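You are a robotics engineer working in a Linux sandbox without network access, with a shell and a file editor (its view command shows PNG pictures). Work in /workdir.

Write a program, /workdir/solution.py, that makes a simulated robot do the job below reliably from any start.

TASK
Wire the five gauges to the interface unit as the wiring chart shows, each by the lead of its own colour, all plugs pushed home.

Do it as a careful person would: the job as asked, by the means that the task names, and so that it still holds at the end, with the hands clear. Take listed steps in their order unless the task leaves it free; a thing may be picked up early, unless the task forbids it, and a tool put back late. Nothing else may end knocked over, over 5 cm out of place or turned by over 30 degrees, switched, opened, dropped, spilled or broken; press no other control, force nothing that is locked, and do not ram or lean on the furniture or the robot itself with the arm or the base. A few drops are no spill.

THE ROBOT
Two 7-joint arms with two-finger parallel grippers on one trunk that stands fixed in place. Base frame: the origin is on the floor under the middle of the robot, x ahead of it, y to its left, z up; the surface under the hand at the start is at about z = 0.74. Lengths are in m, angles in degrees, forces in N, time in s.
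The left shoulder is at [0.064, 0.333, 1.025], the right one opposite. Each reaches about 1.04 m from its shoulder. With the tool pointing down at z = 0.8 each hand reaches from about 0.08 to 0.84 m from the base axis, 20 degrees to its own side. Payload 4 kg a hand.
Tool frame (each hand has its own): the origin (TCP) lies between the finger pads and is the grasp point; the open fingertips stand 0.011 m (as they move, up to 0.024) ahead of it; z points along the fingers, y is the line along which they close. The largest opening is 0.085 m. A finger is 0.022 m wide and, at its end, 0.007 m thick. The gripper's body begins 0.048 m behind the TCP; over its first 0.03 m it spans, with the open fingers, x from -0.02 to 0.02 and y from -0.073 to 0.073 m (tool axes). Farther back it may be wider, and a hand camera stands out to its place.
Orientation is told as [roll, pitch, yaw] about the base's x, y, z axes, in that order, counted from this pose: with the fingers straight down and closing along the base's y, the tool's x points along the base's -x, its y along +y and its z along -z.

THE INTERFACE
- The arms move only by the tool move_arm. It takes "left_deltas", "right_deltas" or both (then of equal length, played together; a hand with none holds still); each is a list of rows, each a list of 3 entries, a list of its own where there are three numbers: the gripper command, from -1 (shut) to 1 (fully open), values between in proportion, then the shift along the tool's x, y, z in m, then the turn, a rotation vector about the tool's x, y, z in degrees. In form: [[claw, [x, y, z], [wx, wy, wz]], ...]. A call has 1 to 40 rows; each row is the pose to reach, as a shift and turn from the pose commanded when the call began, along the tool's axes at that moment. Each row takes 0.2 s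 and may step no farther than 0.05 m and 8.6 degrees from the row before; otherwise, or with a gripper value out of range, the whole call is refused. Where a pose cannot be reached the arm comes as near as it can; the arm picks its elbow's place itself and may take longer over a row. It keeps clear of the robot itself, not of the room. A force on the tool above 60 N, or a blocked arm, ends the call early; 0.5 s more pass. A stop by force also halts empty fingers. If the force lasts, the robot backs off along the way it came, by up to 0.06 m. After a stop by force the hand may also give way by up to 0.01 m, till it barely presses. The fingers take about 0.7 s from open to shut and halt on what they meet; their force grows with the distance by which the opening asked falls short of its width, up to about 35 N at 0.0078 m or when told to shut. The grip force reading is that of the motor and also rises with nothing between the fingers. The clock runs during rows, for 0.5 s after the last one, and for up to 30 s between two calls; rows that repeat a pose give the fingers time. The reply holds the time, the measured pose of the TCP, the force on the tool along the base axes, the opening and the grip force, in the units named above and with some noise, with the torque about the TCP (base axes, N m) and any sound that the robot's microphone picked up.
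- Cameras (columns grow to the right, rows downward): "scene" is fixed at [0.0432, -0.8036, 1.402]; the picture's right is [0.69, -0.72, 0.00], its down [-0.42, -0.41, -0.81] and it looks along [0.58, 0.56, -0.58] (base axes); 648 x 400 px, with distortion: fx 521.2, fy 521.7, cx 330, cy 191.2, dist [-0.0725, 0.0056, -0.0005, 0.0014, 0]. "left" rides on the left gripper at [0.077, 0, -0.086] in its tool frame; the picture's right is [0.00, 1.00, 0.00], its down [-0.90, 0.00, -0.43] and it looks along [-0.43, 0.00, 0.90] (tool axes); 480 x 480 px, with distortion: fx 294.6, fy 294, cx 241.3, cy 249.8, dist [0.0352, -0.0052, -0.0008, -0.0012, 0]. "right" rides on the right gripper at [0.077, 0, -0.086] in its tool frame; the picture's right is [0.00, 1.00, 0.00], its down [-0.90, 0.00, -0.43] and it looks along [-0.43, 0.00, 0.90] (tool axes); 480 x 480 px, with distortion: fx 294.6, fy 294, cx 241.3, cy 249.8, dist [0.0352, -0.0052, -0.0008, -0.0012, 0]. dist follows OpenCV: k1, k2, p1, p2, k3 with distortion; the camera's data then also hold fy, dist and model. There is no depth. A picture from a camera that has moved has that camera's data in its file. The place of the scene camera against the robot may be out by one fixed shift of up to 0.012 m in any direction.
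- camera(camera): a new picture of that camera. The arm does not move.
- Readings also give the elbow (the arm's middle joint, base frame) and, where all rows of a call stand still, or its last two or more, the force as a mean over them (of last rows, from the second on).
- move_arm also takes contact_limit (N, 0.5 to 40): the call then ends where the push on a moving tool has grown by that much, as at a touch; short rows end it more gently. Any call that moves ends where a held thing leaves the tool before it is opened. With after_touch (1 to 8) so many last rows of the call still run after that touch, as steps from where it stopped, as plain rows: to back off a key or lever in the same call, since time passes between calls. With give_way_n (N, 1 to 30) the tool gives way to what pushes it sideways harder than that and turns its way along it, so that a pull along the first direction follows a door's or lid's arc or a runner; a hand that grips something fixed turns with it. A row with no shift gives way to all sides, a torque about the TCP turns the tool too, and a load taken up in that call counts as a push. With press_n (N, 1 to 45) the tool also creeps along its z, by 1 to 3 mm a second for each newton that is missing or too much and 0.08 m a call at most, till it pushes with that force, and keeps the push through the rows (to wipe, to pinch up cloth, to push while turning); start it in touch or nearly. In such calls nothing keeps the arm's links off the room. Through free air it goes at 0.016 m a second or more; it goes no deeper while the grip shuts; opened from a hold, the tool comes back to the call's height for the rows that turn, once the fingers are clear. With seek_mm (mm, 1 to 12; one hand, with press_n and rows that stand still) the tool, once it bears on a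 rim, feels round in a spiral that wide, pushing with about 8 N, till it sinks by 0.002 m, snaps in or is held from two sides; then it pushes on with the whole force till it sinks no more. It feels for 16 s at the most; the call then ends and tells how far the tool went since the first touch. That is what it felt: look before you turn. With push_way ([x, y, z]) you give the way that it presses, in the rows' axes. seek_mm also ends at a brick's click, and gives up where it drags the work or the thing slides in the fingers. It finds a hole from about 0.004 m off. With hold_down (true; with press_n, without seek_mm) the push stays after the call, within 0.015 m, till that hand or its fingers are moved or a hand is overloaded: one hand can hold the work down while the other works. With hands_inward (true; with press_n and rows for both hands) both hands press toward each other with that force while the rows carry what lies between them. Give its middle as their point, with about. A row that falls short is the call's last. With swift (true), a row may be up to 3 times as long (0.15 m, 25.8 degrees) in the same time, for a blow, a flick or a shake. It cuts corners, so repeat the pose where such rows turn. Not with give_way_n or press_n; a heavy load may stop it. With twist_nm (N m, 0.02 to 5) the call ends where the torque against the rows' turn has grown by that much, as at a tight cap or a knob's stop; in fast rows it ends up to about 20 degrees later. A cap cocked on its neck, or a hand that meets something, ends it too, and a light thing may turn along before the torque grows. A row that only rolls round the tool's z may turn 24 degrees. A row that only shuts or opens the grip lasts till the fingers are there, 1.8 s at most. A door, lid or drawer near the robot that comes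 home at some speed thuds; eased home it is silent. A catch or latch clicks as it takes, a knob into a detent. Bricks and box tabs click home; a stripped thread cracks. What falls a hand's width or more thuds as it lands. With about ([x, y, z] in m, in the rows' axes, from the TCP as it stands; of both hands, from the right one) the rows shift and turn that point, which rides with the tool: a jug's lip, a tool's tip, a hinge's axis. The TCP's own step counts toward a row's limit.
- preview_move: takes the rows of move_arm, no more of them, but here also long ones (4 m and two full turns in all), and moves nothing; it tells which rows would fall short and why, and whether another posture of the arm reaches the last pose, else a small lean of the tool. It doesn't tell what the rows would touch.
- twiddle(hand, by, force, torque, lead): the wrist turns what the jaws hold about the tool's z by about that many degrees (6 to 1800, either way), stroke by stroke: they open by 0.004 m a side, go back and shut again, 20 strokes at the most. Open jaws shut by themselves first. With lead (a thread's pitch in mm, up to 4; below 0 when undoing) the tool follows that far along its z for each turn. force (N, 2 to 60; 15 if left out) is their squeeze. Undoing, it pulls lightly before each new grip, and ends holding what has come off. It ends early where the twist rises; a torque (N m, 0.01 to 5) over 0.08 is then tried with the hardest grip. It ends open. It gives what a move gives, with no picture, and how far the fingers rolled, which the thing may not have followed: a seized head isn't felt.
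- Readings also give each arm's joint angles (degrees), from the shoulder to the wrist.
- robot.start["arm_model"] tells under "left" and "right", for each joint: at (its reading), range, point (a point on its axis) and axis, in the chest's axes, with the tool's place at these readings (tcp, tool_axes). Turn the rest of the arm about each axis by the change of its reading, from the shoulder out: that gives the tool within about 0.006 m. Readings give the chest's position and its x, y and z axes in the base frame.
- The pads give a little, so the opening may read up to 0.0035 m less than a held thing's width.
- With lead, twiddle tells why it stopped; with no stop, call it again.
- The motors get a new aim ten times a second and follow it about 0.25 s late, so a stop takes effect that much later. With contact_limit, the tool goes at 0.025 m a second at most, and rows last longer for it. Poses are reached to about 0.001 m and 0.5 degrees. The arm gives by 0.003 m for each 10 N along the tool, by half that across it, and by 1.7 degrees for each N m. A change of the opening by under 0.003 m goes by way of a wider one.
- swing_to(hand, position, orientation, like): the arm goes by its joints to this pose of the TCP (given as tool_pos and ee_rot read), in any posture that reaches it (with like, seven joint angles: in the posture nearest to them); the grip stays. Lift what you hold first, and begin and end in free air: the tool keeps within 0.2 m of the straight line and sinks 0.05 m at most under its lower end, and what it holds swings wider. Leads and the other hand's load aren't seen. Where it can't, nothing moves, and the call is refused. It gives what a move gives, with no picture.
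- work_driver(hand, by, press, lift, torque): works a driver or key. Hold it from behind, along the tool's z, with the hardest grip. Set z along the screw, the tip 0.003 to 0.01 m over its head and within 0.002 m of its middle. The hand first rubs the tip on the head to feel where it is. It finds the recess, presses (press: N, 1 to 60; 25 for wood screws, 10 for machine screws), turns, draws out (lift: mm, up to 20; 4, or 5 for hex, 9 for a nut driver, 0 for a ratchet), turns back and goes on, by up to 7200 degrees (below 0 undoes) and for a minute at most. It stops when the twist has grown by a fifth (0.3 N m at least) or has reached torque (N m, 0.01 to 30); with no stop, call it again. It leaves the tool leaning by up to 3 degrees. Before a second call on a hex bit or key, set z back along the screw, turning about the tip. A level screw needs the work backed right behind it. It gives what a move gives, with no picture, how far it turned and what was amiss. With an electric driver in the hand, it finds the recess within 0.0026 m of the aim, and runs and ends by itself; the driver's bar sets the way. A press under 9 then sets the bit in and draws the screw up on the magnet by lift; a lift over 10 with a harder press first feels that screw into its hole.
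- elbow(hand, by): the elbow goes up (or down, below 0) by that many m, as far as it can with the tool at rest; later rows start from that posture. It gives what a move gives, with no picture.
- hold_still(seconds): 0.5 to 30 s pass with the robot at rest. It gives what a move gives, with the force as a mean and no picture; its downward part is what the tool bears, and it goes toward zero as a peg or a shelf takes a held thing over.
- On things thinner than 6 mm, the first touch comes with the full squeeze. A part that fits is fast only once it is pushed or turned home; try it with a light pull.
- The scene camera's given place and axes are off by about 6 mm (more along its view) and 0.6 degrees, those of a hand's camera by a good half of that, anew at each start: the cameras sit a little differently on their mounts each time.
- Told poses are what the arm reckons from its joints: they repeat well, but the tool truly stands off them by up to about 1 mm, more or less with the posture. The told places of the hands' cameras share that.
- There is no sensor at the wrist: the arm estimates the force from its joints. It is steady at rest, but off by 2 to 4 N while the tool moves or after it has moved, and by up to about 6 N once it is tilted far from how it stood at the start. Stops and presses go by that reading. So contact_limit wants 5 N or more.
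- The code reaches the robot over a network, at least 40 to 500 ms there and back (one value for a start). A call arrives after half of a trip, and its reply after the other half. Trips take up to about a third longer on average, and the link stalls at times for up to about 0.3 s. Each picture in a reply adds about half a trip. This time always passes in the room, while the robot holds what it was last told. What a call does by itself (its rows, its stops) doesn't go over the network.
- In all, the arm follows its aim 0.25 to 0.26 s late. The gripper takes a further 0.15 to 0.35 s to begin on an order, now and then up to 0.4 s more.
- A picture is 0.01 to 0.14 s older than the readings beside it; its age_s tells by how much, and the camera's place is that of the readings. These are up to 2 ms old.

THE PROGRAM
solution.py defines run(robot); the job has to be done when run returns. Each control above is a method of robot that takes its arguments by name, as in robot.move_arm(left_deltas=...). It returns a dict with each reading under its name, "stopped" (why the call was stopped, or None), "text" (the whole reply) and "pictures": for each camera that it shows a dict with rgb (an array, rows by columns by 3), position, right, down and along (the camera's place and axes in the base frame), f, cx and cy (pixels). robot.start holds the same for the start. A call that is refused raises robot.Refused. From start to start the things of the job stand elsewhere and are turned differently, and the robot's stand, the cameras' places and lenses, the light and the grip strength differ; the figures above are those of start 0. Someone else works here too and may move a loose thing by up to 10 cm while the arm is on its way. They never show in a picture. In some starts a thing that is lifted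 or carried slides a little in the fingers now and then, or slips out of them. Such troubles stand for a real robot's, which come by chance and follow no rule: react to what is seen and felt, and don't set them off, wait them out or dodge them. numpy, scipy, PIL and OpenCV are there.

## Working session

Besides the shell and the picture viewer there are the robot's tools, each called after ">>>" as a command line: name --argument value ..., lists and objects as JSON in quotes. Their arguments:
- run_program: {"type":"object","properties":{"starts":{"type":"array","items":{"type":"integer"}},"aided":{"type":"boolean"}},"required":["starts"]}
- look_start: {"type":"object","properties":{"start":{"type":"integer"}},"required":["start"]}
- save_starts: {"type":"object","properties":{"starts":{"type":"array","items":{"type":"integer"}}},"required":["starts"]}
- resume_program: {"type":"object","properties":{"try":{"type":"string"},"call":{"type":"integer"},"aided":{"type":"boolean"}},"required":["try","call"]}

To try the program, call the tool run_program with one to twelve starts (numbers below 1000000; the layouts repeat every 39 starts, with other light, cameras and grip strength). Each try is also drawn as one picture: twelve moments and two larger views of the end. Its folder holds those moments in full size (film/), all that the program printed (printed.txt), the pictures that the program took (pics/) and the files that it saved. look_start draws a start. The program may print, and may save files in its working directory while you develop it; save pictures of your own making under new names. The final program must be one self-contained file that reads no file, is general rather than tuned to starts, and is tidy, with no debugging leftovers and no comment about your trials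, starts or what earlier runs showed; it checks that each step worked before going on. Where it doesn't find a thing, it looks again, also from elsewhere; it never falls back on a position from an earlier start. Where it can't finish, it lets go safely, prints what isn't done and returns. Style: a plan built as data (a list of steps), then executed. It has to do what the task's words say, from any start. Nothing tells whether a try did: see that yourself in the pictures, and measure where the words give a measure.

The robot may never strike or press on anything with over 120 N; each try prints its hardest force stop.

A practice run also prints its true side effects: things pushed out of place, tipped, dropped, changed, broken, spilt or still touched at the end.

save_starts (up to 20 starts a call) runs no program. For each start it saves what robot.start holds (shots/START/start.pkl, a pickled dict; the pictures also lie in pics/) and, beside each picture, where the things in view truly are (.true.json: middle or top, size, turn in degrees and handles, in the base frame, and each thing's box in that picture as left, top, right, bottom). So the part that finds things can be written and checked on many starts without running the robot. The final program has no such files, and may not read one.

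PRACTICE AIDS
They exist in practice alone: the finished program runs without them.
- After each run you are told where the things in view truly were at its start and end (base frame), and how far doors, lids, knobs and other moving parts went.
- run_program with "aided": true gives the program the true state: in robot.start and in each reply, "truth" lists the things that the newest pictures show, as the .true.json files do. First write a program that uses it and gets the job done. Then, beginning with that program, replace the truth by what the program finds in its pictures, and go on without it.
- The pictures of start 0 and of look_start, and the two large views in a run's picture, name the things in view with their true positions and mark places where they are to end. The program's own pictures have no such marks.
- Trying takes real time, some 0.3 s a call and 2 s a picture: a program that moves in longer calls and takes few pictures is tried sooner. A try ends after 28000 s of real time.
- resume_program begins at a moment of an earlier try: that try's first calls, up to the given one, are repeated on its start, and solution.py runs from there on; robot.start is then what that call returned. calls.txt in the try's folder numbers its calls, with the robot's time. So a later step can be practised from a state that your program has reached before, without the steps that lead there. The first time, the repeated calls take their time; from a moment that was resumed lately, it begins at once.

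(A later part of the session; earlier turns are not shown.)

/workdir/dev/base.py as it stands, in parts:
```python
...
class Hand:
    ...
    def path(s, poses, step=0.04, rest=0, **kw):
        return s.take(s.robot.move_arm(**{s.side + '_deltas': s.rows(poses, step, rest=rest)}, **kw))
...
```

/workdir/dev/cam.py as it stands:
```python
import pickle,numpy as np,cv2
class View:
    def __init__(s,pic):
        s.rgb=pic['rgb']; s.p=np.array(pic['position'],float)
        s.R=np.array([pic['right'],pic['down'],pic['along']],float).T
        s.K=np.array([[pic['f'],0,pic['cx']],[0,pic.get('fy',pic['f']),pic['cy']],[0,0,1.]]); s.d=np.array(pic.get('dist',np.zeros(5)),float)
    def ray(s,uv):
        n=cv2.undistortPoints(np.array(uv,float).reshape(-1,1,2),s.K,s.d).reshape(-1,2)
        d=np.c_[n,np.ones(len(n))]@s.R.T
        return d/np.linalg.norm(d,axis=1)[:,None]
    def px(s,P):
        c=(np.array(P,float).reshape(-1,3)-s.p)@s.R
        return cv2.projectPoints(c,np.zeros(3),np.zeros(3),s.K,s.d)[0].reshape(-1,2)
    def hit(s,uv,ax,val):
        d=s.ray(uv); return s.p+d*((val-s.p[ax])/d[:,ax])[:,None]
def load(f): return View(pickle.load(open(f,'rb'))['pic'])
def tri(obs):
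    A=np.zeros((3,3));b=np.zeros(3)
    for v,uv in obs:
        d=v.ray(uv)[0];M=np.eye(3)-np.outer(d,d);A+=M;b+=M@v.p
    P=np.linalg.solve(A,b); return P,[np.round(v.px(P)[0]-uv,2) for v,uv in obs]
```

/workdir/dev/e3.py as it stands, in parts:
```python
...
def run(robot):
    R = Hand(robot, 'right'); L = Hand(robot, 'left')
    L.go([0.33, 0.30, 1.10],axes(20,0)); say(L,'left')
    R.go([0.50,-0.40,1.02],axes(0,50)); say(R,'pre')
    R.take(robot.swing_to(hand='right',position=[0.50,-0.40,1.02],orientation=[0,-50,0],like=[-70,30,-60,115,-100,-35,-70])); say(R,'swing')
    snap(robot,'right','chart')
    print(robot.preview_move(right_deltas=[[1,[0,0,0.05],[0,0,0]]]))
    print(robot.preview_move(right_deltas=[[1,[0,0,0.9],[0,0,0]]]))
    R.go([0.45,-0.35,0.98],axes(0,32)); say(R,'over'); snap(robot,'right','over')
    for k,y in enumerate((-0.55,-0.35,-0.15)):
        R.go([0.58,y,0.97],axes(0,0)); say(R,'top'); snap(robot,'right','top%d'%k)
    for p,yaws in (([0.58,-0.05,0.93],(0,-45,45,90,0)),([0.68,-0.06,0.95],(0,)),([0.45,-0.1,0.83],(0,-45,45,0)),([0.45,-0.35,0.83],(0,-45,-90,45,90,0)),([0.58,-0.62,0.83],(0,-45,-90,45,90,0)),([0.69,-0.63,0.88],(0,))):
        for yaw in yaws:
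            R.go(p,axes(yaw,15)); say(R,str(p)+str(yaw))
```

View /workdir/v/m.png

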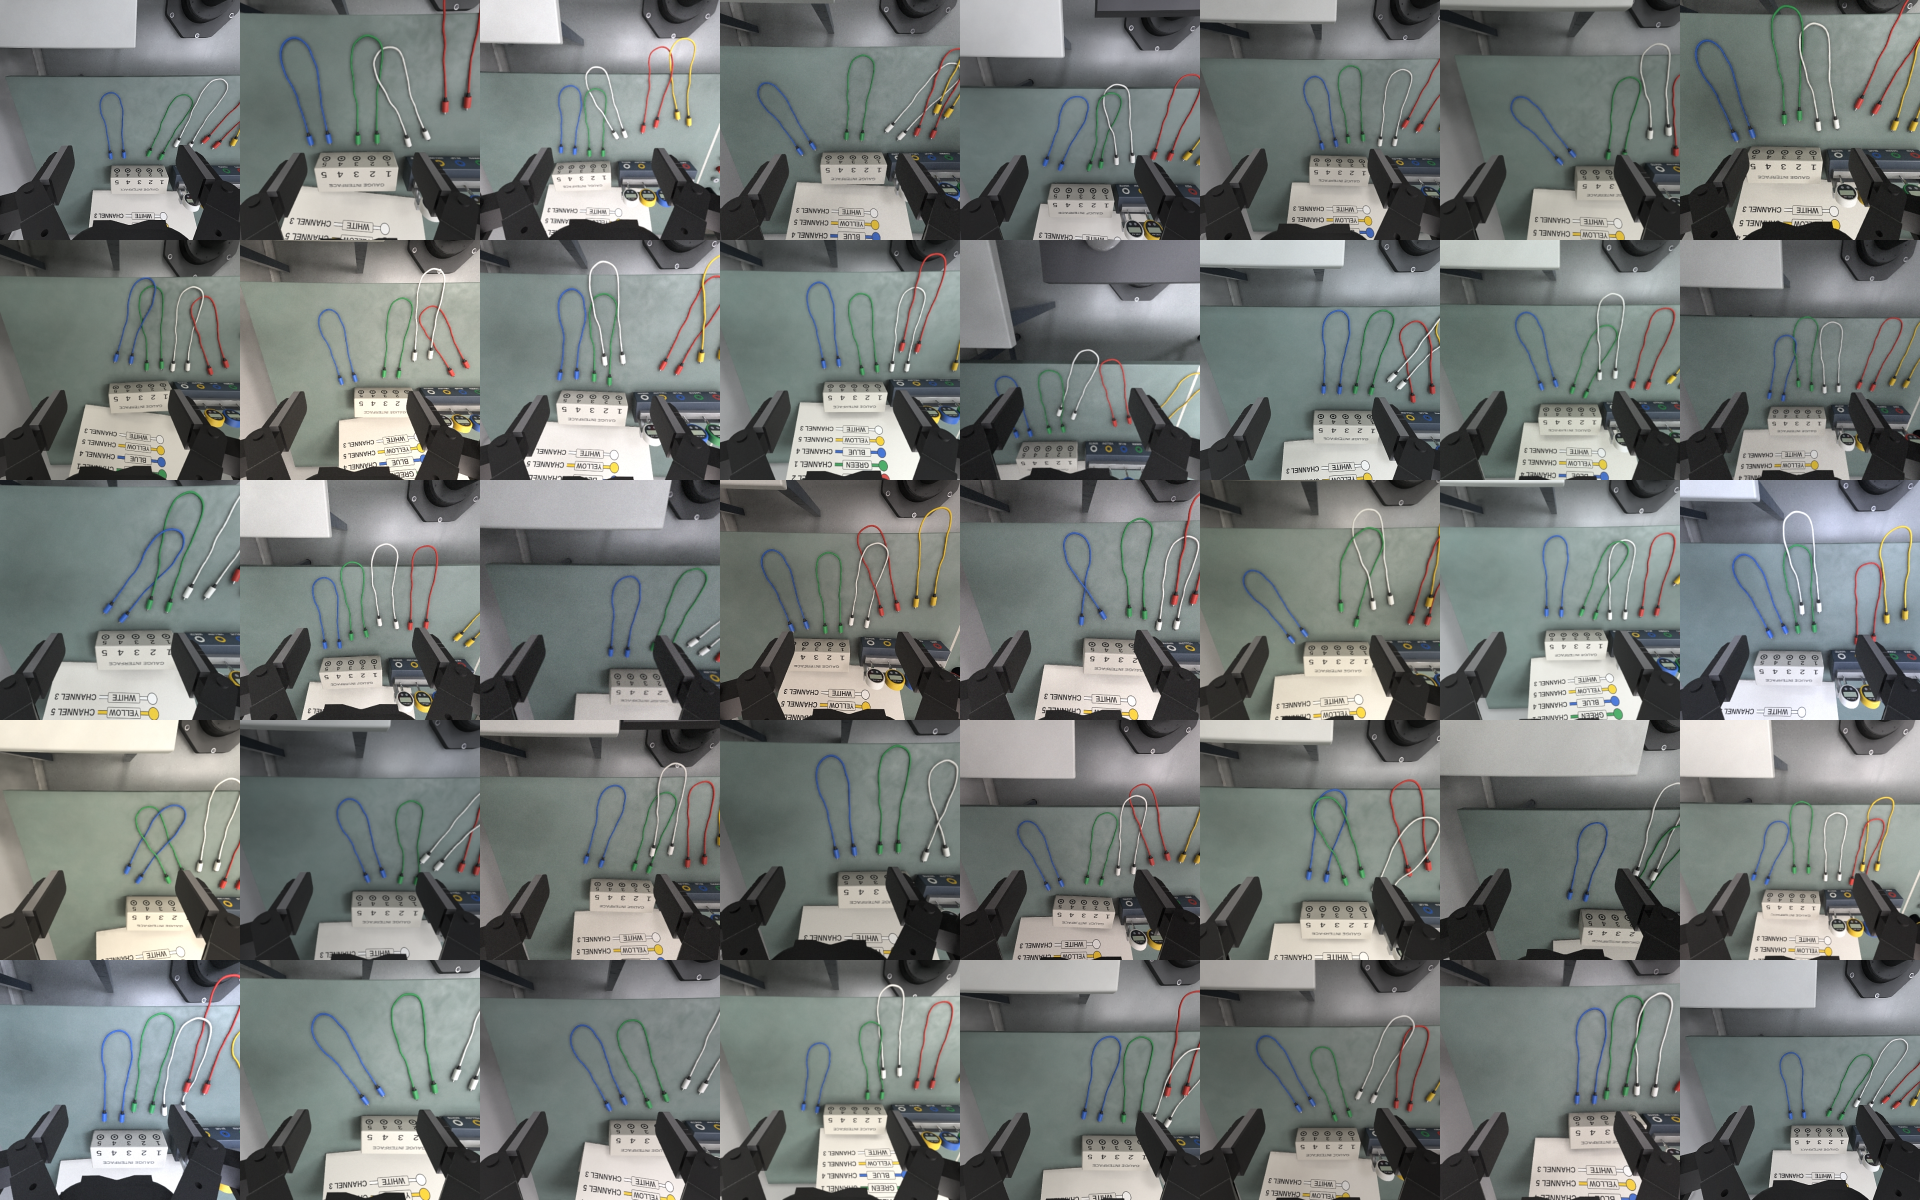

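```bash
cd /workdir; sed -i 's/like=\[-70,30,-60,115,-100,-35,-70\]/like=[-76,31,-96,133,-76,-35,-93]/; s/0.50,-0.40,1.02/0.52,-0.35,1.02/g' dev/e3.py; cat dev/base.py dev/e3.py > solution.py
```

```text
(no output)
```

>>> run_program --starts '[30]'

```text
start 30: the program ran to its end; ended at 87 s after 37 calls; force stops 0; side effects: none; picture: runs/007_start30/film.png
truly, at the start (base frame, m): yellow lead middle [0.544, -0.108, 0.744]; yellow plug middle [0.672, -0.05, 0.747], turned -76.0 degrees; yellow plug middle [0.684, -0.1, 0.747], turned -80.0 degrees; red lead middle [0.557, -0.173, 0.743]; red plug middle [0.689, -0.147, 0.747], turned -88.0 degrees; red plug middle [0.702, -0.194, 0.747], turned -91.0 degrees; white lead middle [0.47, -0.358, 0.742]; white plug middle [0.611, -0.342, 0.747], turned -98.0 degrees; white plug middle [0.605, -0.394, 0.747], turned -96.0 degrees; green lead middle [0.562, -0.335, 0.743]; green plug middle [0.702, -0.349, 0.747], turned -105.0 degrees; green plug middle [0.688, -0.399, 0.747], turned -109.0 degrees; blue lead middle [0.556, -0.534, 0.743]; blue plug middle [0.696, -0.531, 0.747], turned -99.0 degrees; blue plug middle [0.688, -0.582, 0.747], turned -99.0 degrees
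truly, at the end (base frame, m): yellow lead middle [0.544, -0.108, 0.744]; yellow plug middle [0.672, -0.05, 0.747], turned -76.0 degrees; yellow plug middle [0.684, -0.1, 0.747], turned -80.0 degrees; red lead middle [0.557, -0.173, 0.743]; red plug middle [0.689, -0.147, 0.747], turned -88.0 degrees; red plug middle [0.702, -0.194, 0.747], turned -91.0 degrees; white lead middle [0.47, -0.358, 0.742]; white plug middle [0.611, -0.342, 0.747], turned -98.0 degrees; white plug middle [0.605, -0.394, 0.747], turned -96.0 degrees; green lead middle [0.562, -0.335, 0.743]; green plug middle [0.702, -0.349, 0.747], turned -105.0 degrees; green plug middle [0.688, -0.399, 0.747], turned -109.0 degrees; blue lead middle [0.556, -0.534, 0.743]; blue plug middle [0.696, -0.531, 0.747], turned -99.0 degrees; blue plug middle [0.688, -0.582, 0.747], turned -99.0 degrees; interface unit middle [0.797, -0.441, 0.776], turned -92.0 degrees
316] [ 0.3  0.3 -0.6] []
[0.45, -0.1, 0.83]45 49.4 [ 0.4502 -0.0999  0.8304] [0.0, -14.5, 45.2] [-16.2, 54.4, -72.4, 115.9, -105.9, -51.2, -48.4] [0.3831, -0.4339, 1.274] [-0.6 -0.3  2.3] []
[0.45, -0.1, 0.83]0 51.6 [ 0.45   -0.0995  0.8294] [0.4, -15.1, -0.3] [-3.1, 47.4, -61.5, 115.0, -106.9, -53.5, -99.8] [0.365, -0.355, 1.3141] [-1.8 -0.7  2.2] []
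[0.45, -0.35, 0.83]0 53.9 [ 0.4502 -0.351   0.8308] [0.3, -15.1, -0.2] [-49.3, 43.6, -66.7, 128.2, -103.4, -41.4, -69.8] [0.2389, -0.5529, 1.334] [-0.7 -0.2  1.7] []
[0.45, -0.35, 0.83]-45 56.0 [ 0.4499 -0.3495  0.8301] [-0.2, -15.4, -44.7] [-32.4, 39.3, -56.0, 124.1, -110.0, -48.7, -116.2] [0.2769, -0.4771, 1.354] [ 0.2 -0.6  3.4] []
[0.45, -0.35, 0.83]-90 58.2 [ 0.4499 -0.3499  0.8295] [-0.3, -15.1, -89.9] [-22.9, 40.6, -46.9, 113.0, -126.3, -57.2, -146.0] [0.3058, -0.442, 1.347] [-1.1  1.4  0.9] []
[0.45, -0.35, 0.83]45 62.5 [ 0.4499 -0.3499  0.8303] [0.0, -15.2, 44.9] [-60.2, 56.9, -78.7, 122.7, -111.4, -49.3, -10.2] [0.224, -0.638, 1.2602] [0.7 0.4 2.1] []
[0.45, -0.35, 0.83]90 64.5 [ 0.4501 -0.3504  0.8299] [0.1, -15.1, 90.4] [-58.7, 69.2, -86.4, 111.2, -118.9, -68.1, 43.3] [0.253, -0.6699, 1.18] [ 0.5 -0.6  2.1] []
[0.45, -0.35, 0.83]0 67.8 [ 0.4505 -0.35    0.8301] [-0.1, -14.9, -0.5] [-47.9, 42.6, -65.0, 128.0, -104.1, -40.5, -70.1] [0.241, -0.544, 1.338] [0.8 0.8 0. ] []
[0.58, -0.62, 0.83]0 70.3 [ 0.5801 -0.6194  0.8304] [0.0, -14.8, 0.4] [-65.8, 63.2, -67.8, 85.7, -117.0, -57.8, -10.5] [0.204, -0.6739, 1.219] [1.  0.6 3. ] []
[0.58, -0.62, 0.83]-45 72.5 [ 0.58   -0.6202  0.8305] [0.3, -15.3, -45.4] [-55.6, 54.9, -53.7, 88.3, -116.5, -54.1, -63.6] [0.246, -0.6159, 1.271] [-1.6 -0.6  0.5] []
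[0.58, -0.62, 0.83]-90 74.6 [ 0.5799 -0.6194  0.8291] [0.0, -14.9, -89.9] [-43.6, 54.6, -42.8, 78.3, -124.6, -64.4, -102.7] [0.3023, -0.5699, 1.2719] [1.8 0.2 1.9] []
[0.58, -0.62, 0.83]45 79.7 [ 0.5805 -0.621   0.8305] [0.1, -15.1, 44.8] [-66.3, 72.8, -78.2, 72.9, -120.4, -73.1, 43.1] [0.2109, -0.701, 1.155] [ 0.3 -0.9  1.6] []
[0.58, -0.62, 0.83]90 81.8 [ 0.5803 -0.6199  0.8302] [0.0, -15.0, 90.2] [-58.2, 77.6, -81.8, 55.9, -119.7, -91.2, 93.2] [0.2671, -0.6841, 1.121] [-0.8 -0.7  1.8] []
[0.58, -0.62, 0.83]0 85.0 [ 0.5793 -0.6202  0.8296] [-0.5, -14.9, 0.1] [-65.7, 62.8, -67.2, 86.3, -116.6, -57.1, -11.6] [0.2039, -0.672, 1.2219] [ 0.5 -0.1  2.8] []
[0.69, -0.63, 0.88]0 86.8 [ 0.6901 -0.6297  0.8802] [0.3, -14.9, 0.0] [-50.6, 66.7, -67.5, 56.2, -122.1, -71.0, 0.3] [0.2969, -0.633, 1.1972] [-2.7 -0.5  1.9] []
```

```bash
cd /workdir; head -18 runs/007_start30/printed.txt | grep -v stopped | cut -c1-200
```

```text
left 2.9 [0.33   0.2999 1.1003] [0.0, 0.1, 20.0] [27.6, -6.4, 18.9, 102.2, 2.0, 83.9, 150.9] [0.023, 0.3559, 1.4429] [ 0.8 -1.8 -1.7] []
pre 7.7 [ 0.5196 -0.3506  1.0202] [0.1, -49.6, 0.1] [-5.6, 0.7, 0.1, 135.0, -137.8, 6.9, -38.2] [0.065, -0.336, 1.446] [-0.8  0.   0.8] []
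swing 14.0 [ 0.5206 -0.3499  1.0198] [0.2, -49.8, -0.3] [-77.2, 28.6, -94.9, 133.6, -75.8, -32.4, -94.4] [0.0911, -0.5231, 1.3971] [0.4 0.5 2.3] []
over 17.0 [ 0.4497 -0.351   0.9799] [0.1, -32.5, 0.3] [-81.0, 31.0, -102.3, 131.0, -112.0, -40.7, -63.0] [0.0801, -0.5411, 1.3889] [-0.3 -0.9  3.1] []
top 19.9 [ 0.5791 -0.5499  0.9699] [-0.1, 0.1, -0.1] [-51.1, 57.1, -76.0, 64.6, -125.3, -93.0, -10.3] [0.2717, -0.609, 1.259] [-1.7 -0.2  1.1] []
top 23.1 [ 0.5805 -0.3507  0.9702] [-0.2, 0.0, -0.1] [-35.5, 52.7, -76.0, 75.4, -129.3, -88.3, -34.6] [0.3239, -0.53, 1.285] [ 0.5 -1.9  1.2] []
top 25.8 [ 0.5799 -0.1494  0.9692] [0.1, 0.3, -0.1] [-10.0, 53.3, -70.8, 68.0, -131.0, -88.9, -51.3] [0.387, -0.3971, 1.281] [-0.5 -1.1  0.8] []
[0.58, -0.05, 0.93]0 28.6 [ 0.58   -0.0504  0.9302] [0.1, -15.0, 0.1] [0.3, 51.6, -66.1, 80.5, -118.4, -72.4, -71.2] [0.3861, -0.338, 1.2911] [-0.4 -0.2  2.4] []
[0.58, -0.05, 0.93]-45 30.7 [ 0.5804 -0.0499  0.9304] [0.0, -15.2, -45.0] [12.3, 52.1, -54.0, 68.0, -124.8, -83.3, -109.5] [0.383, -0.2679, 1.2881] [0.7 0.7 3.3] []
[0.58, -0.05, 0.93]45 34.7 [ 0.5792 -0.0493  0.9298] [-0.1, -15.1, 44.9] [-9.3, 57.9, -78.3, 82.2, -117.3, -70.6, -24.3] [0.4071, -0.3971, 1.254] [-2.1 -1.9  2.1] []
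[0.58, -0.05, 0.93]90 36.9 [ 0.5804 -0.0505  0.9303] [0.0, -15.2, 90.3] [-10.1, 67.3, -88.4, 71.7, -119.2, -82.1, 28.1] [0.438, -0.4089, 1.1931] [-1.1 -0.3  2.2] []
[0.58, -0.05, 0.93]0 40.1 [ 0.5803 -0.0497  0.9301] [-0.2, -14.8, -0.4] [1.0, 51.2, -64.9, 80.0, -119.3, -72.4, -71.1] [0.3849, -0.3331, 1.293] [ 0.4 -1.6  1.4] []
[0.68, -0.06, 0.95]0 41.6 [ 0.6792 -0.0592  0.9498] [0.1, -14.7, 0.5] [4.0, 58.2, -64.2, 57.0, -118.3, -79.7, -53.7] [0.414, -0.3139, 1.2508] [ 0.  -1.2  0. ] []
[0.45, -0.1, 0.83]0 44.0 [ 0.45   -0.1     0.8287] [-0.1, -15.3, -0.2] [-2.6, 47.6, -61.5, 114.9, -106.5, -54.3, -100.4] [0.3659, -0.353, 1.3132] [-1.3 -0.5  2.2] []
[0.45, -0.1, 0.83]-45 46.1 [ 0.4505 -0.0995  0.8304] [0.3, -15.1, -45.2] [8.1, 46.9, -52.3, 104.6, -119.8, -62.5, -134.7] [0.362, -0.2951, 1.316] [ 0.3  0.3 -0.6] []
[0.45, -0.1, 0.83]45 49.4 [ 0.4502 -0.0999  0.8304] [0.0, -14.5, 45.2] [-16.2, 54.4, -72.4, 115.9, -105.9, -51.2, -48.4] [0.3831, -0.4339, 1.274] [-0.6 -0.3  2.3] []
```

```bash
cd /workdir; python3 - <<'EOF'
import sys,json; sys.path.insert(0,'dev')
from cam import *
from scipy.spatial.transform import Rotation as Rot
np.set_printoptions(precision=2,suppress=True,linewidth=150)
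C={};T=[]
for i in range(39):
    d=pickle.load(open(f'shots/{i}/start.pkl','rb'))
    for c in ('left','right'):
        v=View(d['pictures'][c]); th=[t for t in json.load(open(f'shots/{i}/pics/000_{c}.true.json'))['things'] if 'plug' in t['name']]
        xs=np.mean([t['centre'][0] for t in th])
        G=np.array([[x,y,0.74] for x in np.arange(xs-0.15,xs+0.03,0.01) for y in np.arange(-0.7,0,0.01)]);uv=v.px(G).round().astype(int)
        ok=(uv[:,0]>=0)&(uv[:,0]<480)&(uv[:,1]>=0)&(uv[:,1]<270); px=v.rgb[uv[ok,1],uv[ok,0]]
        tab=np.median(px,0);T.append(np.r_[tab,np.percentile(px[:,1],[15,85])/tab[1]])
        for t in th:
            u=v.px(t['centre'])[0].round().astype(int)
            if 5<u[0]<475 and 5<u[1]<270:
                p=cv2.blur(v.rgb,(3,3))[u[1]-4:u[1]+5,u[0]-4:u[0]+5].reshape(-1,3)/tab
                C.setdefault(t['name'],[]).append(p[np.argsort(np.linalg.norm(p-1,axis=1))[-15]])
print(np.percentile(T,[0,10,50,90,100],axis=0))
for k,c in C.items():
    c=np.array(c);print(k,len(c));print(np.c_[np.percentile(c,[2,50,98],axis=0),np.percentile(c/c.sum(1)[:,None],[2,50,98],axis=0)])
np.set_printoptions(precision=4)
for n in ('chart','over','top0','top1','top2'):
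    d=pickle.load(open(f'runs/007_start30/{n}.pkl','rb'));pic=d['pic']
    R=Rot.from_euler('xyz',d['right_ee_rot'],degrees=True).as_matrix()@np.diag([-1.,1,-1])
    print(R.T@(pic['position']-d['right_tool_pos']),R.T@pic['along'],R.T@pic['right'],pic['age_s'])
EOF
```

```text
numpy/_core/fromnumeric.py:3860: RuntimeWarning: Mean of empty slice.
  return _methods._mean(a, axis=axis, dtype=dtype,
numpy/_core/_methods.py:136: RuntimeWarning: invalid value encountered in divide
  ret = um.true_divide(
Traceback (most recent call last):
  File "<stdin>", line 13, in <module>
IndexError: index 0 is out of bounds for axis 0 with size 0
```

```bash
cd /workdir; python3 - 2>&1 <<'EOF' | tail -45
import sys,json; sys.path.insert(0,'dev')
from cam import *
from scipy.spatial.transform import Rotation as Rot
np.set_printoptions(precision=2,suppress=True,linewidth=150)
C={};T=[]
for i in range(39):
    d=pickle.load(open(f'shots/{i}/start.pkl','rb'))
    for c in ('left','right'):
        v=View(d['pictures'][c]); th=[t for t in json.load(open(f'shots/{i}/pics/000_{c}.true.json'))['things'] if 'plug' in t['name']]
        if not th: continue
        xs=np.mean([t['centre'][0] for t in th])
        G=np.array([[x,y,0.74] for x in np.arange(xs-0.15,xs+0.03,0.01) for y in np.arange(-0.7,0,0.01)]);uv=v.px(G).round().astype(int)
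        ok=(uv[:,0]>=0)&(uv[:,0]<480)&(uv[:,1]>=0)&(uv[:,1]<270); px=v.rgb[uv[ok,1],uv[ok,0]]
        if len(px)<200: continue
        tab=np.median(px,0);T.append(np.r_[tab,np.percentile(px[:,1],[15,85])/tab[1]])
        for t in th:
            u=v.px(t['centre'])[0].round().astype(int)
            if 5<u[0]<475 and 5<u[1]<270:
                p=cv2.blur(v.rgb,(3,3))[u[1]-4:u[1]+5,u[0]-4:u[0]+5].reshape(-1,3)/tab
                C.setdefault(t['name'],[]).append(p[np.argsort(np.linalg.norm(p-1,axis=1))[-15]])
print(np.percentile(T,[0,10,50,90,100],axis=0))
for k,c in C.items():
    c=np.array(c);print(k,len(c));print(np.c_[np.percentile(c,[2,50,98],axis=0),np.percentile(c/c.sum(1)[:,None],[2,50,98],axis=0)])
np.set_printoptions(precision=4)
for n in ('chart','over','top0','top1','top2'):
    d=pickle.load(open(f'runs/007_start30/{n}.pkl','rb'));pic=d['pic']
    R=Rot.from_euler('xyz',d['right_ee_rot'],degrees=True).as_matrix()@np.diag([-1.,1,-1])
    print(R.T@(pic['position']-d['right_tool_pos']),R.T@pic['along'],R.T@pic['right'],pic['age_s'])
EOF
```

```text
[[103.   109.   104.     0.78   1.04]
 [112.   119.   115.1    0.84   1.06]
 [124.5  135.   130.     0.89   1.1 ]
 [152.95 160.9  157.     0.92   1.16]
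 [195.   212.   201.     0.94   1.2 ]]
red plug 75
[[0.64 0.29 0.28 0.49 0.19 0.18]
 [1.38 0.48 0.47 0.57 0.22 0.21]
 [1.82 0.77 0.78 0.62 0.26 0.25]]
white plug 66
[[1.54 1.46 1.46 0.32 0.32 0.31]
 [1.91 1.76 1.83 0.35 0.32 0.33]
 [2.17 1.99 2.08 0.36 0.33 0.36]]
yellow plug 59
[[1.53 1.23 0.43 0.41 0.36 0.13]
 [1.83 1.45 0.6  0.47 0.37 0.16]
 [2.12 1.68 0.84 0.49 0.39 0.23]]
green plug 33
[[0.38 0.52 0.43 0.22 0.37 0.29]
 [0.46 0.89 0.57 0.25 0.45 0.3 ]
 [0.7  1.25 0.84 0.31 0.48 0.32]]
blue plug 14
[[0.47 0.61 1.01 0.19 0.28 0.48]
 [0.57 0.8  1.44 0.21 0.28 0.5 ]
 [0.7  0.91 1.57 0.23 0.29 0.52]]
Traceback (most recent call last):
  File "<stdin>", line 27, in <module>
KeyError: 'right_ee_rot'
```

```bash
cd /workdir; python3 -c "
import pickle
d=pickle.load(open('runs/007_start30/over.pkl','rb'));print({k:v for k,v in d.items() if k!='pic'},{k:v for k,v in d['pic'].items() if k!='rgb'})"; python3 - <<'EOF'
import pickle,numpy as np,cv2
from PIL import Image
def L(n): return pickle.load(open(f'/workdir/runs/005_start0/{n}.pkl','rb'))['pic']['rgb']
def crop(n,x,y,w,h,s): return cv2.resize(L(n)[y:y+h,x:x+w],None,fx=s,fy=s,interpolation=cv2.INTER_CUBIC)
Image.fromarray(np.hstack([crop('c',200,240,100,120,5),crop('d',200,240,100,120,5),crop('h',200,330,100,120,5)])).save('/workdir/v/m.png')
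EOF
```

```text
{'stopped': None, 'text': 'taken', 'taken': ''} {'position': array([ 0.3385, -0.3502,  1.0111]), 'right': array([-5.4e-03,  1.0e+00,  8.0e-04]), 'down': array([0.5332, 0.0022, 0.846 ]), 'along': array([ 0.846 ,  0.0051, -0.5332]), 'f': 294.6, 'cx': 241.3, 'cy': 249.8, 'fy': 294.0, 'dist': array([ 0.0352, -0.0052, -0.0008, -0.0012,  0.    ]), 'model': 'radial', 'age_s': 0.055}
```

View /workdir/v/m.png

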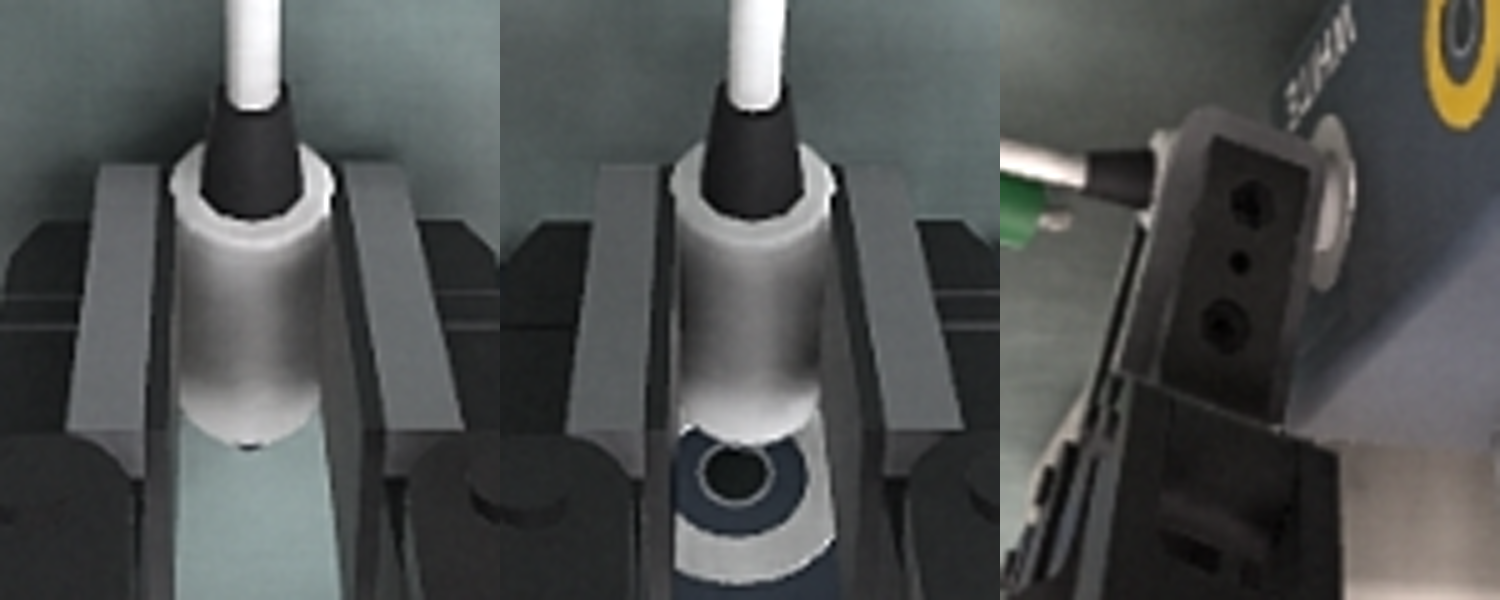

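```bash
cd /workdir; mkdir -p src; cat > src/10_head.py <<'EOF'
"""Wire five gauges to the interface unit as the wiring chart shows.

The right hand does the work, guided by its own camera.  It finds the sockets,
calibrates the camera on them, reads the chart and builds a list of steps, one
for each plug, which it then works off and finally inspects.
"""
import itertools
from dataclasses import dataclass, field

import cv2
import numpy as np
from scipy import ndimage, optimize
from scipy.spatial.transform import Rotation

# Sizes of the things (m).  Lengths along a plug count from the middle of its body.
BENCH_ABOUT = 0.74
SOCKET_HEIGHT = 0.034
RING_INNER = 0.0074
BODY_RADIUS, BODY_HALF = 0.007, 0.014
BOOT_RADIUS, BOOT_END_RADIUS, BOOT_END = 0.0045, 0.003, -0.0235
PIN_TIP = 0.023
CABLE_RADIUS, CABLE_LENGTH = 0.002, 0.46

# The hand.
FULL_OPENING = 0.085
FINGER_REACH = 0.025
FINGER_HALF_WIDTH = 0.011
WORK_LEAN = 15.0
CLEAR_ROWS = 262

# Share of red, green and blue in each lead's colour, after balancing on the bench.
HUES = {
    "red": (0.57, 0.22, 0.21),
    "green": (0.23, 0.47, 0.30),
    "blue": (0.20, 0.28, 0.52),
    "yellow": (0.48, 0.37, 0.15),
}
COLOURS = (*HUES, "white")

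UP = np.array([0.0, 0.0, 1.0])
TOOL_DOWN = np.diag([-1.0, 1.0, -1.0])


class Setback(Exception):
    """A step did not work out."""


def unit(vector):
    return vector / (np.linalg.norm(vector, axis=-1, keepdims=True) + 1e-12)


def wrap(degrees):
    return (degrees + 180.0) % 360.0 - 180.0


def bearing(yaw, pitch=0.0):
    """Unit vectors with this heading and rise, in degrees."""
    yaw, pitch = np.broadcast_arrays(np.radians(yaw), np.radians(pitch))
    return np.stack([np.cos(yaw) * np.cos(pitch), np.sin(yaw) * np.cos(pitch), np.sin(pitch)], -1)


def tool_axes(yaw, lean, roll=0.0):
    """Tool axes with the fingers leaning forward by `lean` along the heading `yaw`."""
    return Rotation.from_euler("xyz", [roll, -lean, yaw], degrees=True).as_matrix() @ TOOL_DOWN


def peaks(score, least, spacing, most):
    """Indices of the highest local maxima of a score map, best first."""
    found = np.argwhere((score >= least) & (score == ndimage.maximum_filter(score, spacing)))
    return found[np.argsort(-score[tuple(found.T)])][:most]


EOF
cat > src/20_view.py <<'EOF'
# ---------------------------------------------------------------- camera and hand

class View:
    """One picture of the hand camera, placed with the calibrated mount error."""

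    def __init__(self, picture, mount_error):
        self.rgb = np.asarray(picture["rgb"], np.float32)
        self.told_position = np.array(picture["position"], float)
        self.told_axes = np.array([picture[k] for k in ("right", "down", "along")], float).T
        self.focal = np.array([picture["f"], picture.get("fy", picture["f"])])
        self.middle = np.array([picture["cx"], picture["cy"]])
        self.distortion = np.array(picture.get("dist", np.zeros(5)), float)
        self.place(mount_error)

    def place(self, mount_error):
        self.position = self.told_position + self.told_axes @ mount_error[:3]
        self.axes = self.told_axes @ Rotation.from_rotvec(mount_error[3:]).as_matrix()

    def project(self, points):
        local = (points - self.position) @ self.axes
        depth = np.maximum(local[..., 2], 1e-3)
        x, y = np.clip(local[..., 0] / depth, -1.5, 1.5), np.clip(local[..., 1] / depth, -1.5, 1.5)
        k1, k2, p1, p2, k3 = self.distortion
        r2 = x * x + y * y
        gain = 1 + r2 * (k1 + r2 * (k2 + r2 * k3))
        bent = [x * gain + 2 * p1 * x * y + p2 * (r2 + 2 * x * x),
                y * gain + 2 * p2 * x * y + p1 * (r2 + 2 * y * y)]
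        return np.stack(bent, -1) * self.focal + self.middle

    def at_pixels(self, pixels, image=None):
        """Colours at these pixels; nan outside the picture."""
        flat = pixels.reshape(-1, 2).astype(np.float32)
        grid = np.pad(flat, ((0, -len(flat) % 1024), (0, 0))).reshape(-1, 1024, 2)
        colours = cv2.remap(self.rgb if image is None else image, grid, None, cv2.INTER_LINEAR,
                            borderValue=(np.nan,) * 3)
        return colours.reshape(-1, 3)[:len(flat)].reshape(*pixels.shape[:-1], 3)

    def at(self, points):
        return self.at_pixels(self.project(points))

    def clear_at(self, points):
        """Colours of these points; nan also in the rows where the fingers show."""
        return self.at_pixels(self.project(points), self.rgb[:CLEAR_ROWS])


class Hand:
    """One arm, moved through poses in the base frame."""

    def __init__(self, robot, side):
        self.robot, self.side = robot, side
        self.read(robot.start)
        self.aim, self.aim_axes, self.aim_weight = self.position, self.axes, 100
        self.width = min(self.opening, FULL_OPENING)
        self.mount_error = np.zeros(6)
        view = View(robot.start["pictures"][side], self.mount_error)
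        self.camera_offset = self.axes.T @ (view.position - self.position)
        self.camera_axes = self.axes.T @ view.axes

    def read(self, reply):
        self.position = np.array(reply[self.side + "_tool_pos"])
        turn = Rotation.from_euler("xyz", reply[self.side + "_ee_rot"], degrees=True)
        self.axes = turn.as_matrix() @ TOOL_DOWN
        self.force = np.array(reply[self.side + "_wrist_force"])
        self.opening = reply[self.side + "_opening"]
        self.stopped = reply["stopped"]
        self.heard = str(reply.get("heard", ""))

    def follow_reading(self):
        """Draw the reckoned commanded pose toward the measured one, as a running mean."""
        self.aim_weight += 1
        turn = Rotation.from_matrix(self.aim_axes.T @ self.axes).as_rotvec()
        self.aim = self.aim + (self.position - self.aim) / self.aim_weight
        self.aim_axes = self.aim_axes @ Rotation.from_rotvec(turn / self.aim_weight).as_matrix()

    def play(self, poses, touching=False, **options):
        """One call through these poses; true if nothing stopped it."""
        claw = 2 * self.width / FULL_OPENING - 1
        rows = [[claw, (self.aim_axes.T @ (position - self.aim)).tolist(),
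                 Rotation.from_matrix(self.aim_axes.T @ axes).as_rotvec(degrees=True).tolist()]
                for position, axes in poses]
        self.read(self.robot.move_arm(**{self.side + "_deltas": rows}, **options))
        self.aim, self.aim_axes = poses[-1]
        astray = (np.linalg.norm(self.position - self.aim) > 0.006
                  or np.abs(self.axes - self.aim_axes).max() > 0.06)
        if self.stopped or "press_n" in options or (astray and not touching):
            self.aim_weight = 0
        if self.aim_weight == 0 or not touching:
            self.follow_reading()
        return not self.stopped

    def travel(self, waypoints, step=0.04, rest=0, **options):
        """Straight lines through (position, axes) waypoints; true if nothing stopped it."""
        poses = [(self.aim, self.aim_axes)]
        for position, axes in waypoints:
            begin, begin_axes = poses[-1]
            shift = np.asarray(position, float) - begin
            turn = Rotation.from_matrix(begin_axes.T @ axes).as_rotvec()
            count = int(max(np.linalg.norm(shift) / step, np.linalg.norm(turn) / np.radians(8))) + 1
            poses += [(begin + shift * part, begin_axes @ Rotation.from_rotvec(turn * part).as_matrix())
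                      for part in np.arange(1, count + 1) / count]
        poses = poses[1:] + poses[-1:] * rest
        return all(self.play(poses[k:k + 40], **options) for k in range(0, len(poses), 40))

    def move(self, position, axes=None, **options):
        return self.travel([(position, self.aim_axes if axes is None else axes)], **options)

    def shift(self, by, **options):
        return self.move(self.aim + by, **options)

    def grip(self, width):
        self.width = width
        self.play([(self.aim, self.aim_axes)], touching=True)

    def swing(self, position, lean, like):
        self.read(self.robot.swing_to(hand=self.side, position=list(position),
                                      orientation=[0, -lean, 0], like=list(like)))
        self.aim, self.aim_axes, self.aim_weight = np.array(position), tool_axes(0, lean), 20
        if self.stopped:
            self.aim_weight = 0
            self.follow_reading()

    def look(self):
        return View(self.robot.camera(camera=self.side)["pictures"][self.side], self.mount_error)

    def look_from(self, eye, yaw=0.0, lean=0.0):
        """Bring the camera to `eye` and take a picture."""
        axes = tool_axes(yaw, lean)
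        if not self.move(np.asarray(eye) - axes @ self.camera_offset, axes, rest=1):
            raise Setback("the hand was stopped on its way to take a look")
        return self.look()

    def pose_in(self, view):
        """The tool's pose at the moment of a picture."""
        axes = view.told_axes @ self.camera_axes.T
        return view.told_position - axes @ self.camera_offset, axes


EOF
cat > src/30_panel.py <<'EOF'
# ---------------------------------------------------------------- sockets

@dataclass(eq=False)
class Panel:
    """The upright front of a box with a row of five ringed sockets, counted from the left."""
    name: str
    pitch: float
    ring_outer: float
    dark_rings: bool
    width: float
    height: float
    middle: np.ndarray = None
    yaw: float = 0.0

    @property
    def inward(self):
        return bearing(self.yaw)

    @property
    def right(self):
        return bearing(self.yaw - 90)

    def hole(self, index):
        return self.middle + (index - 2) * self.pitch * self.right

    def spokes(self, count):
        angle = np.arange(count)[:, None] * 2 * np.pi / count
        return np.cos(angle) * self.right + np.sin(angle) * UP


def ring_contrast(view, panel, centres, hidden_share):
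    """How clearly a ring stands out round each centre, and the colour by which it does."""
    spokes = panel.spokes(16)
    radii = (0.0054, (RING_INNER + panel.ring_outer) / 2, panel.ring_outer + 0.002)
    inside, ring, outside = (view.at(centres[..., None, :] + spokes * r) for r in radii)
    over_inside, over_outside = np.nan_to_num(ring - inside), np.nan_to_num(ring - outside)
    tint = unit((over_inside + over_outside).mean(-2))
    steps = np.minimum((over_inside * tint[..., None, :]).sum(-1), (over_outside * tint[..., None, :]).sum(-1))
    hidden = int(hidden_share * len(spokes))
    contrast = np.sort(steps, -1)[..., hidden:hidden + 6].mean(-1)
    return np.where((tint.max(-1) < 0) == panel.dark_rings, contrast, 0.0), tint


def find_panel(view, panel, height):
    """Search a whole picture for the panel's row of rings; true if it was found and placed."""
    xs, ys = np.arange(0.10, 0.62, 0.003), np.arange(-0.42, 0.42, 0.002)
    grid = np.stack(np.meshgrid(xs + view.position[0], ys + view.position[1], [height], indexing="ij"), -1)[:, :, 0]
    score = np.concatenate([ring_contrast(view, panel, part, 0.1)[0] for part in np.array_split(grid, 12)])
    cells = tuple(peaks(score, 6.0, 9, 40).T)
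    rings, strengths = grid[cells], score[cells]
    rows = []
    for first, last in itertools.permutations(rings, 2):
        span = last - first
        stretch = np.linalg.norm(span) / (4 * panel.pitch)
        if abs(stretch - 1) < 0.15 and -span[1] > 1.5 * abs(span[0]):
            gaps = np.linalg.norm(np.linspace(first, last, 5)[:, None] - rings, axis=-1)
            if gaps.min(1).max() < 0.006:
                rows.append((strengths[gaps.argmin(1)].sum(), first, last, stretch))
    if not rows:
        return False
    _, first, last, stretch = max(rows, key=lambda row: row[0])
    panel.middle = view.position + ((first + last) / 2 - view.position) / stretch
    panel.yaw = np.degrees(np.arctan2(last[0] - first[0], first[1] - last[1]))
    return True


def find_ring(view, panel, index, reach):
    """The point of the panel's plane at which a socket's ring is seen, or None."""
    offsets = np.arange(-reach, reach + 1e-6, 0.001)
    centres = (panel.hole(index) + offsets[:, None, None] * panel.right + offsets[:, None] * UP).reshape(-1, 3)
    contrast, tints = ring_contrast(view, panel, centres, 0.25)
    best = contrast.argmax()
    if contrast[best] < 15:
        return None
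    centre, spokes = centres[best], panel.spokes(40)
    plane = np.array([panel.right, UP])
    radii = np.arange(0.004, 0.0155, 0.0001)
    for _ in range(2):
        profile = view.at(centre + spokes[:, None] * radii[:, None]) @ tints[best]
        slope = np.nan_to_num(ndimage.gaussian_filter1d(profile, 4, axis=1, order=1))
        misses = np.array([radii[np.where(np.abs(radii - edge) < 0.002, sign * slope, -np.inf).argmax(1)] - edge
                           for edge, sign in ((RING_INNER, 1), (panel.ring_outer, -1))]) * 1000
        fit = optimize.least_squares(lambda q: (misses - q[2:, None] - spokes @ plane.T @ q[:2]).ravel(),
                                     np.zeros(4), loss="cauchy", f_scale=0.2)
        centre = centre + fit.x[:2] @ plane / 1000
    return centre if np.mean(np.abs(fit.fun) < 0.4) > 0.6 else None


def ring_sightings(view, panels, reach):
    """(view, panel, index, pixel) for every ring that a picture shows."""
    found = [(panel, index, find_ring(view, panel, index, reach)) for panel in panels for index in range(5)]
    return [(view, panel, index, view.project(point)) for panel, index, point in found if point is not None]


def adjust(sightings, panels, mount_error, height, height_doubt):
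    """Fit the camera's mount error and the panels' places; gives the error and the misfit in pixels."""
    views = {sighting[0] for sighting in sightings}

    def misfit(values):
        for view in views:
            view.place(values[:6])
        for panel, place in zip(panels, values[6:].reshape(-1, 4)):
            panel.middle, panel.yaw = place[:3].copy(), np.degrees(place[3])
        pixels = [view.project(panel.hole(index)) - pixel for view, panel, index, pixel in sightings]
        pixels = np.ravel(pixels) / 0.5
        return np.r_[np.sign(pixels) * np.sqrt(2 * np.hypot(1, pixels) - 2), values[:3] / 0.006,
                     values[3:6] / 0.02, (values[8::4] - height) / height_doubt]

    begin = np.r_[mount_error, np.ravel([[*panel.middle, np.radians(panel.yaw)] for panel in panels])]
    values = optimize.least_squares(misfit, begin, x_scale=1e-3, diff_step=1e-6, max_nfev=40).x
    return values[:6], 0.5 * np.median(np.abs(misfit(values)[:2 * len(sightings)]))


EOF
sed -i 's/, diff_step=1e-6//' src/30_panel.py
cat > dev/s1.py <<'EOF'
import pickle
def run(robot):
    np.set_printoptions(precision=4,suppress=True,linewidth=200)
    cam=robot.camera; store=[]
    R=Hand(robot,'right'); L=Hand(robot,'left')
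    def look():
        pic=dict(cam(camera='right')['pictures']['right']); store.append(pic); v=View(pic,R.mount_error)
        p,a=R.pose_in(v); print('   pose diff',(p-R.position)*1e3,Rotation.from_matrix(a.T@R.axes).as_rotvec(degrees=True),'aim',(R.position-R.aim)*1e3)
        return v
    R.look=look
    L.move([0.33,0.30,1.10],tool_axes(20,0))
    R.move([0.52,-0.35,1.02],tool_axes(0,50))
    R.swing([0.52,-0.35,1.02],50,[-76,31,-96,133,-76,-35,-93])
    G=Panel('gauge frame',0.055,0.0121,False,0.28,0.158); I=Panel('interface unit',0.041,0.011,True,0.212,0.072)
    v=R.look_from([0.31,-0.35,1.04],0,35)
    h=BENCH_ABOUT+SOCKET_HEIGHT
    ok=[find_panel(v,p,h) for p in (G,I)]; print(ok,G,I)
    if all(ok):
        S=ring_sightings(v,(G,I),0.006)
        for p,yaw,lean,dist in ((G,0,15,0.25),(G,-35,35,0.24),(G,35,35,0.24),(I,35,35,0.24),(I,-35,35,0.24),(I,0,20,0.2)):
            v=R.look_from(p.middle-dist*bearing(p.yaw+yaw,lean-73),p.yaw+yaw,lean)
            s=ring_sightings(v,(G,I),0.013); S+=s
            R.mount_error,e=adjust(S,(G,I),R.mount_error,h,0.01); print(len(s),round(e,2),R.mount_error,G.middle,round(G.yaw,2),I.middle,round(I.yaw,2))
        R.look_from(I.middle-0.13*I.inward+0.23*UP,0,55)
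        for dy in (-0.15,0.15):
            R.look_from([G.middle[0]-0.2,(G.hole(0)[1]+I.hole(4)[1])/2+dy,1.13])
    pickle.dump(dict(pics=store,mount=R.mount_error,G=(G.middle,G.yaw),I=(I.middle,I.yaw)),open('setup.pkl','wb'))
EOF
cat src/*.py dev/s1.py > solution.py; python3 - <<'EOF'
import time,pickle
from solution import *
for f in ('runs/006_start1/over.pkl','runs/007_start30/over.pkl'):
    v=View(pickle.load(open(f,'rb'))['pic'],np.zeros(6))
    G=Panel('gauge frame',0.055,0.0121,False,0.28,0.158); I=Panel('interface unit',0.041,0.011,True,0.212,0.072)
    t=time.time();print([find_panel(v,p,0.774) for p in (G,I)],G,I,time.time()-t)
    S=ring_sightings(v,(G,I),0.006);print(len(S),adjust(S,(G,I),np.zeros(6),0.774,0.01),time.time()-t)
EOF
```

```text
[True, True] Panel(name='gauge frame', pitch=0.055, ring_outer=0.0121, dark_rings=False, width=0.28, height=0.158, middle=array([ 0.71151261, -0.27299369,  0.77614505]), yaw=np.float64(0.0)) Panel(name='interface unit', pitch=0.041, ring_outer=0.011, dark_rings=True, width=0.212, height=0.072, middle=array([ 0.69697406, -0.55574822,  0.77690708]), yaw=np.float64(1.0353531865449448)) 0.6672799587249756
10 (array([-6.97905391e-08, -4.30426385e-04,  2.72467379e-04,  2.08327621e-03,
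        1.96353616e-03,  3.10229467e-03]), np.float64(0.014656842158850415)) 0.7475011348724365
[True, True] Panel(name='gauge frame', pitch=0.055, ring_outer=0.0121, dark_rings=False, width=0.28, height=0.158, middle=array([ 0.7565, -0.1702,  0.774 ]), yaw=np.float64(0.0)) Panel(name='interface unit', pitch=0.041, ring_outer=0.011, dark_rings=True, width=0.212, height=0.072, middle=array([ 0.75226569, -0.43619042,  0.7712373 ]), yaw=np.float64(-2.1210963966614536)) 0.6560516357421875
10 (array([ 4.90225964e-07,  5.18411468e-04, -3.26727175e-04, -2.85241196e-03,
        5.52736450e-05,  8.29406791e-05]), np.float64(0.021539564598389932)) 0.7384848594665527
```

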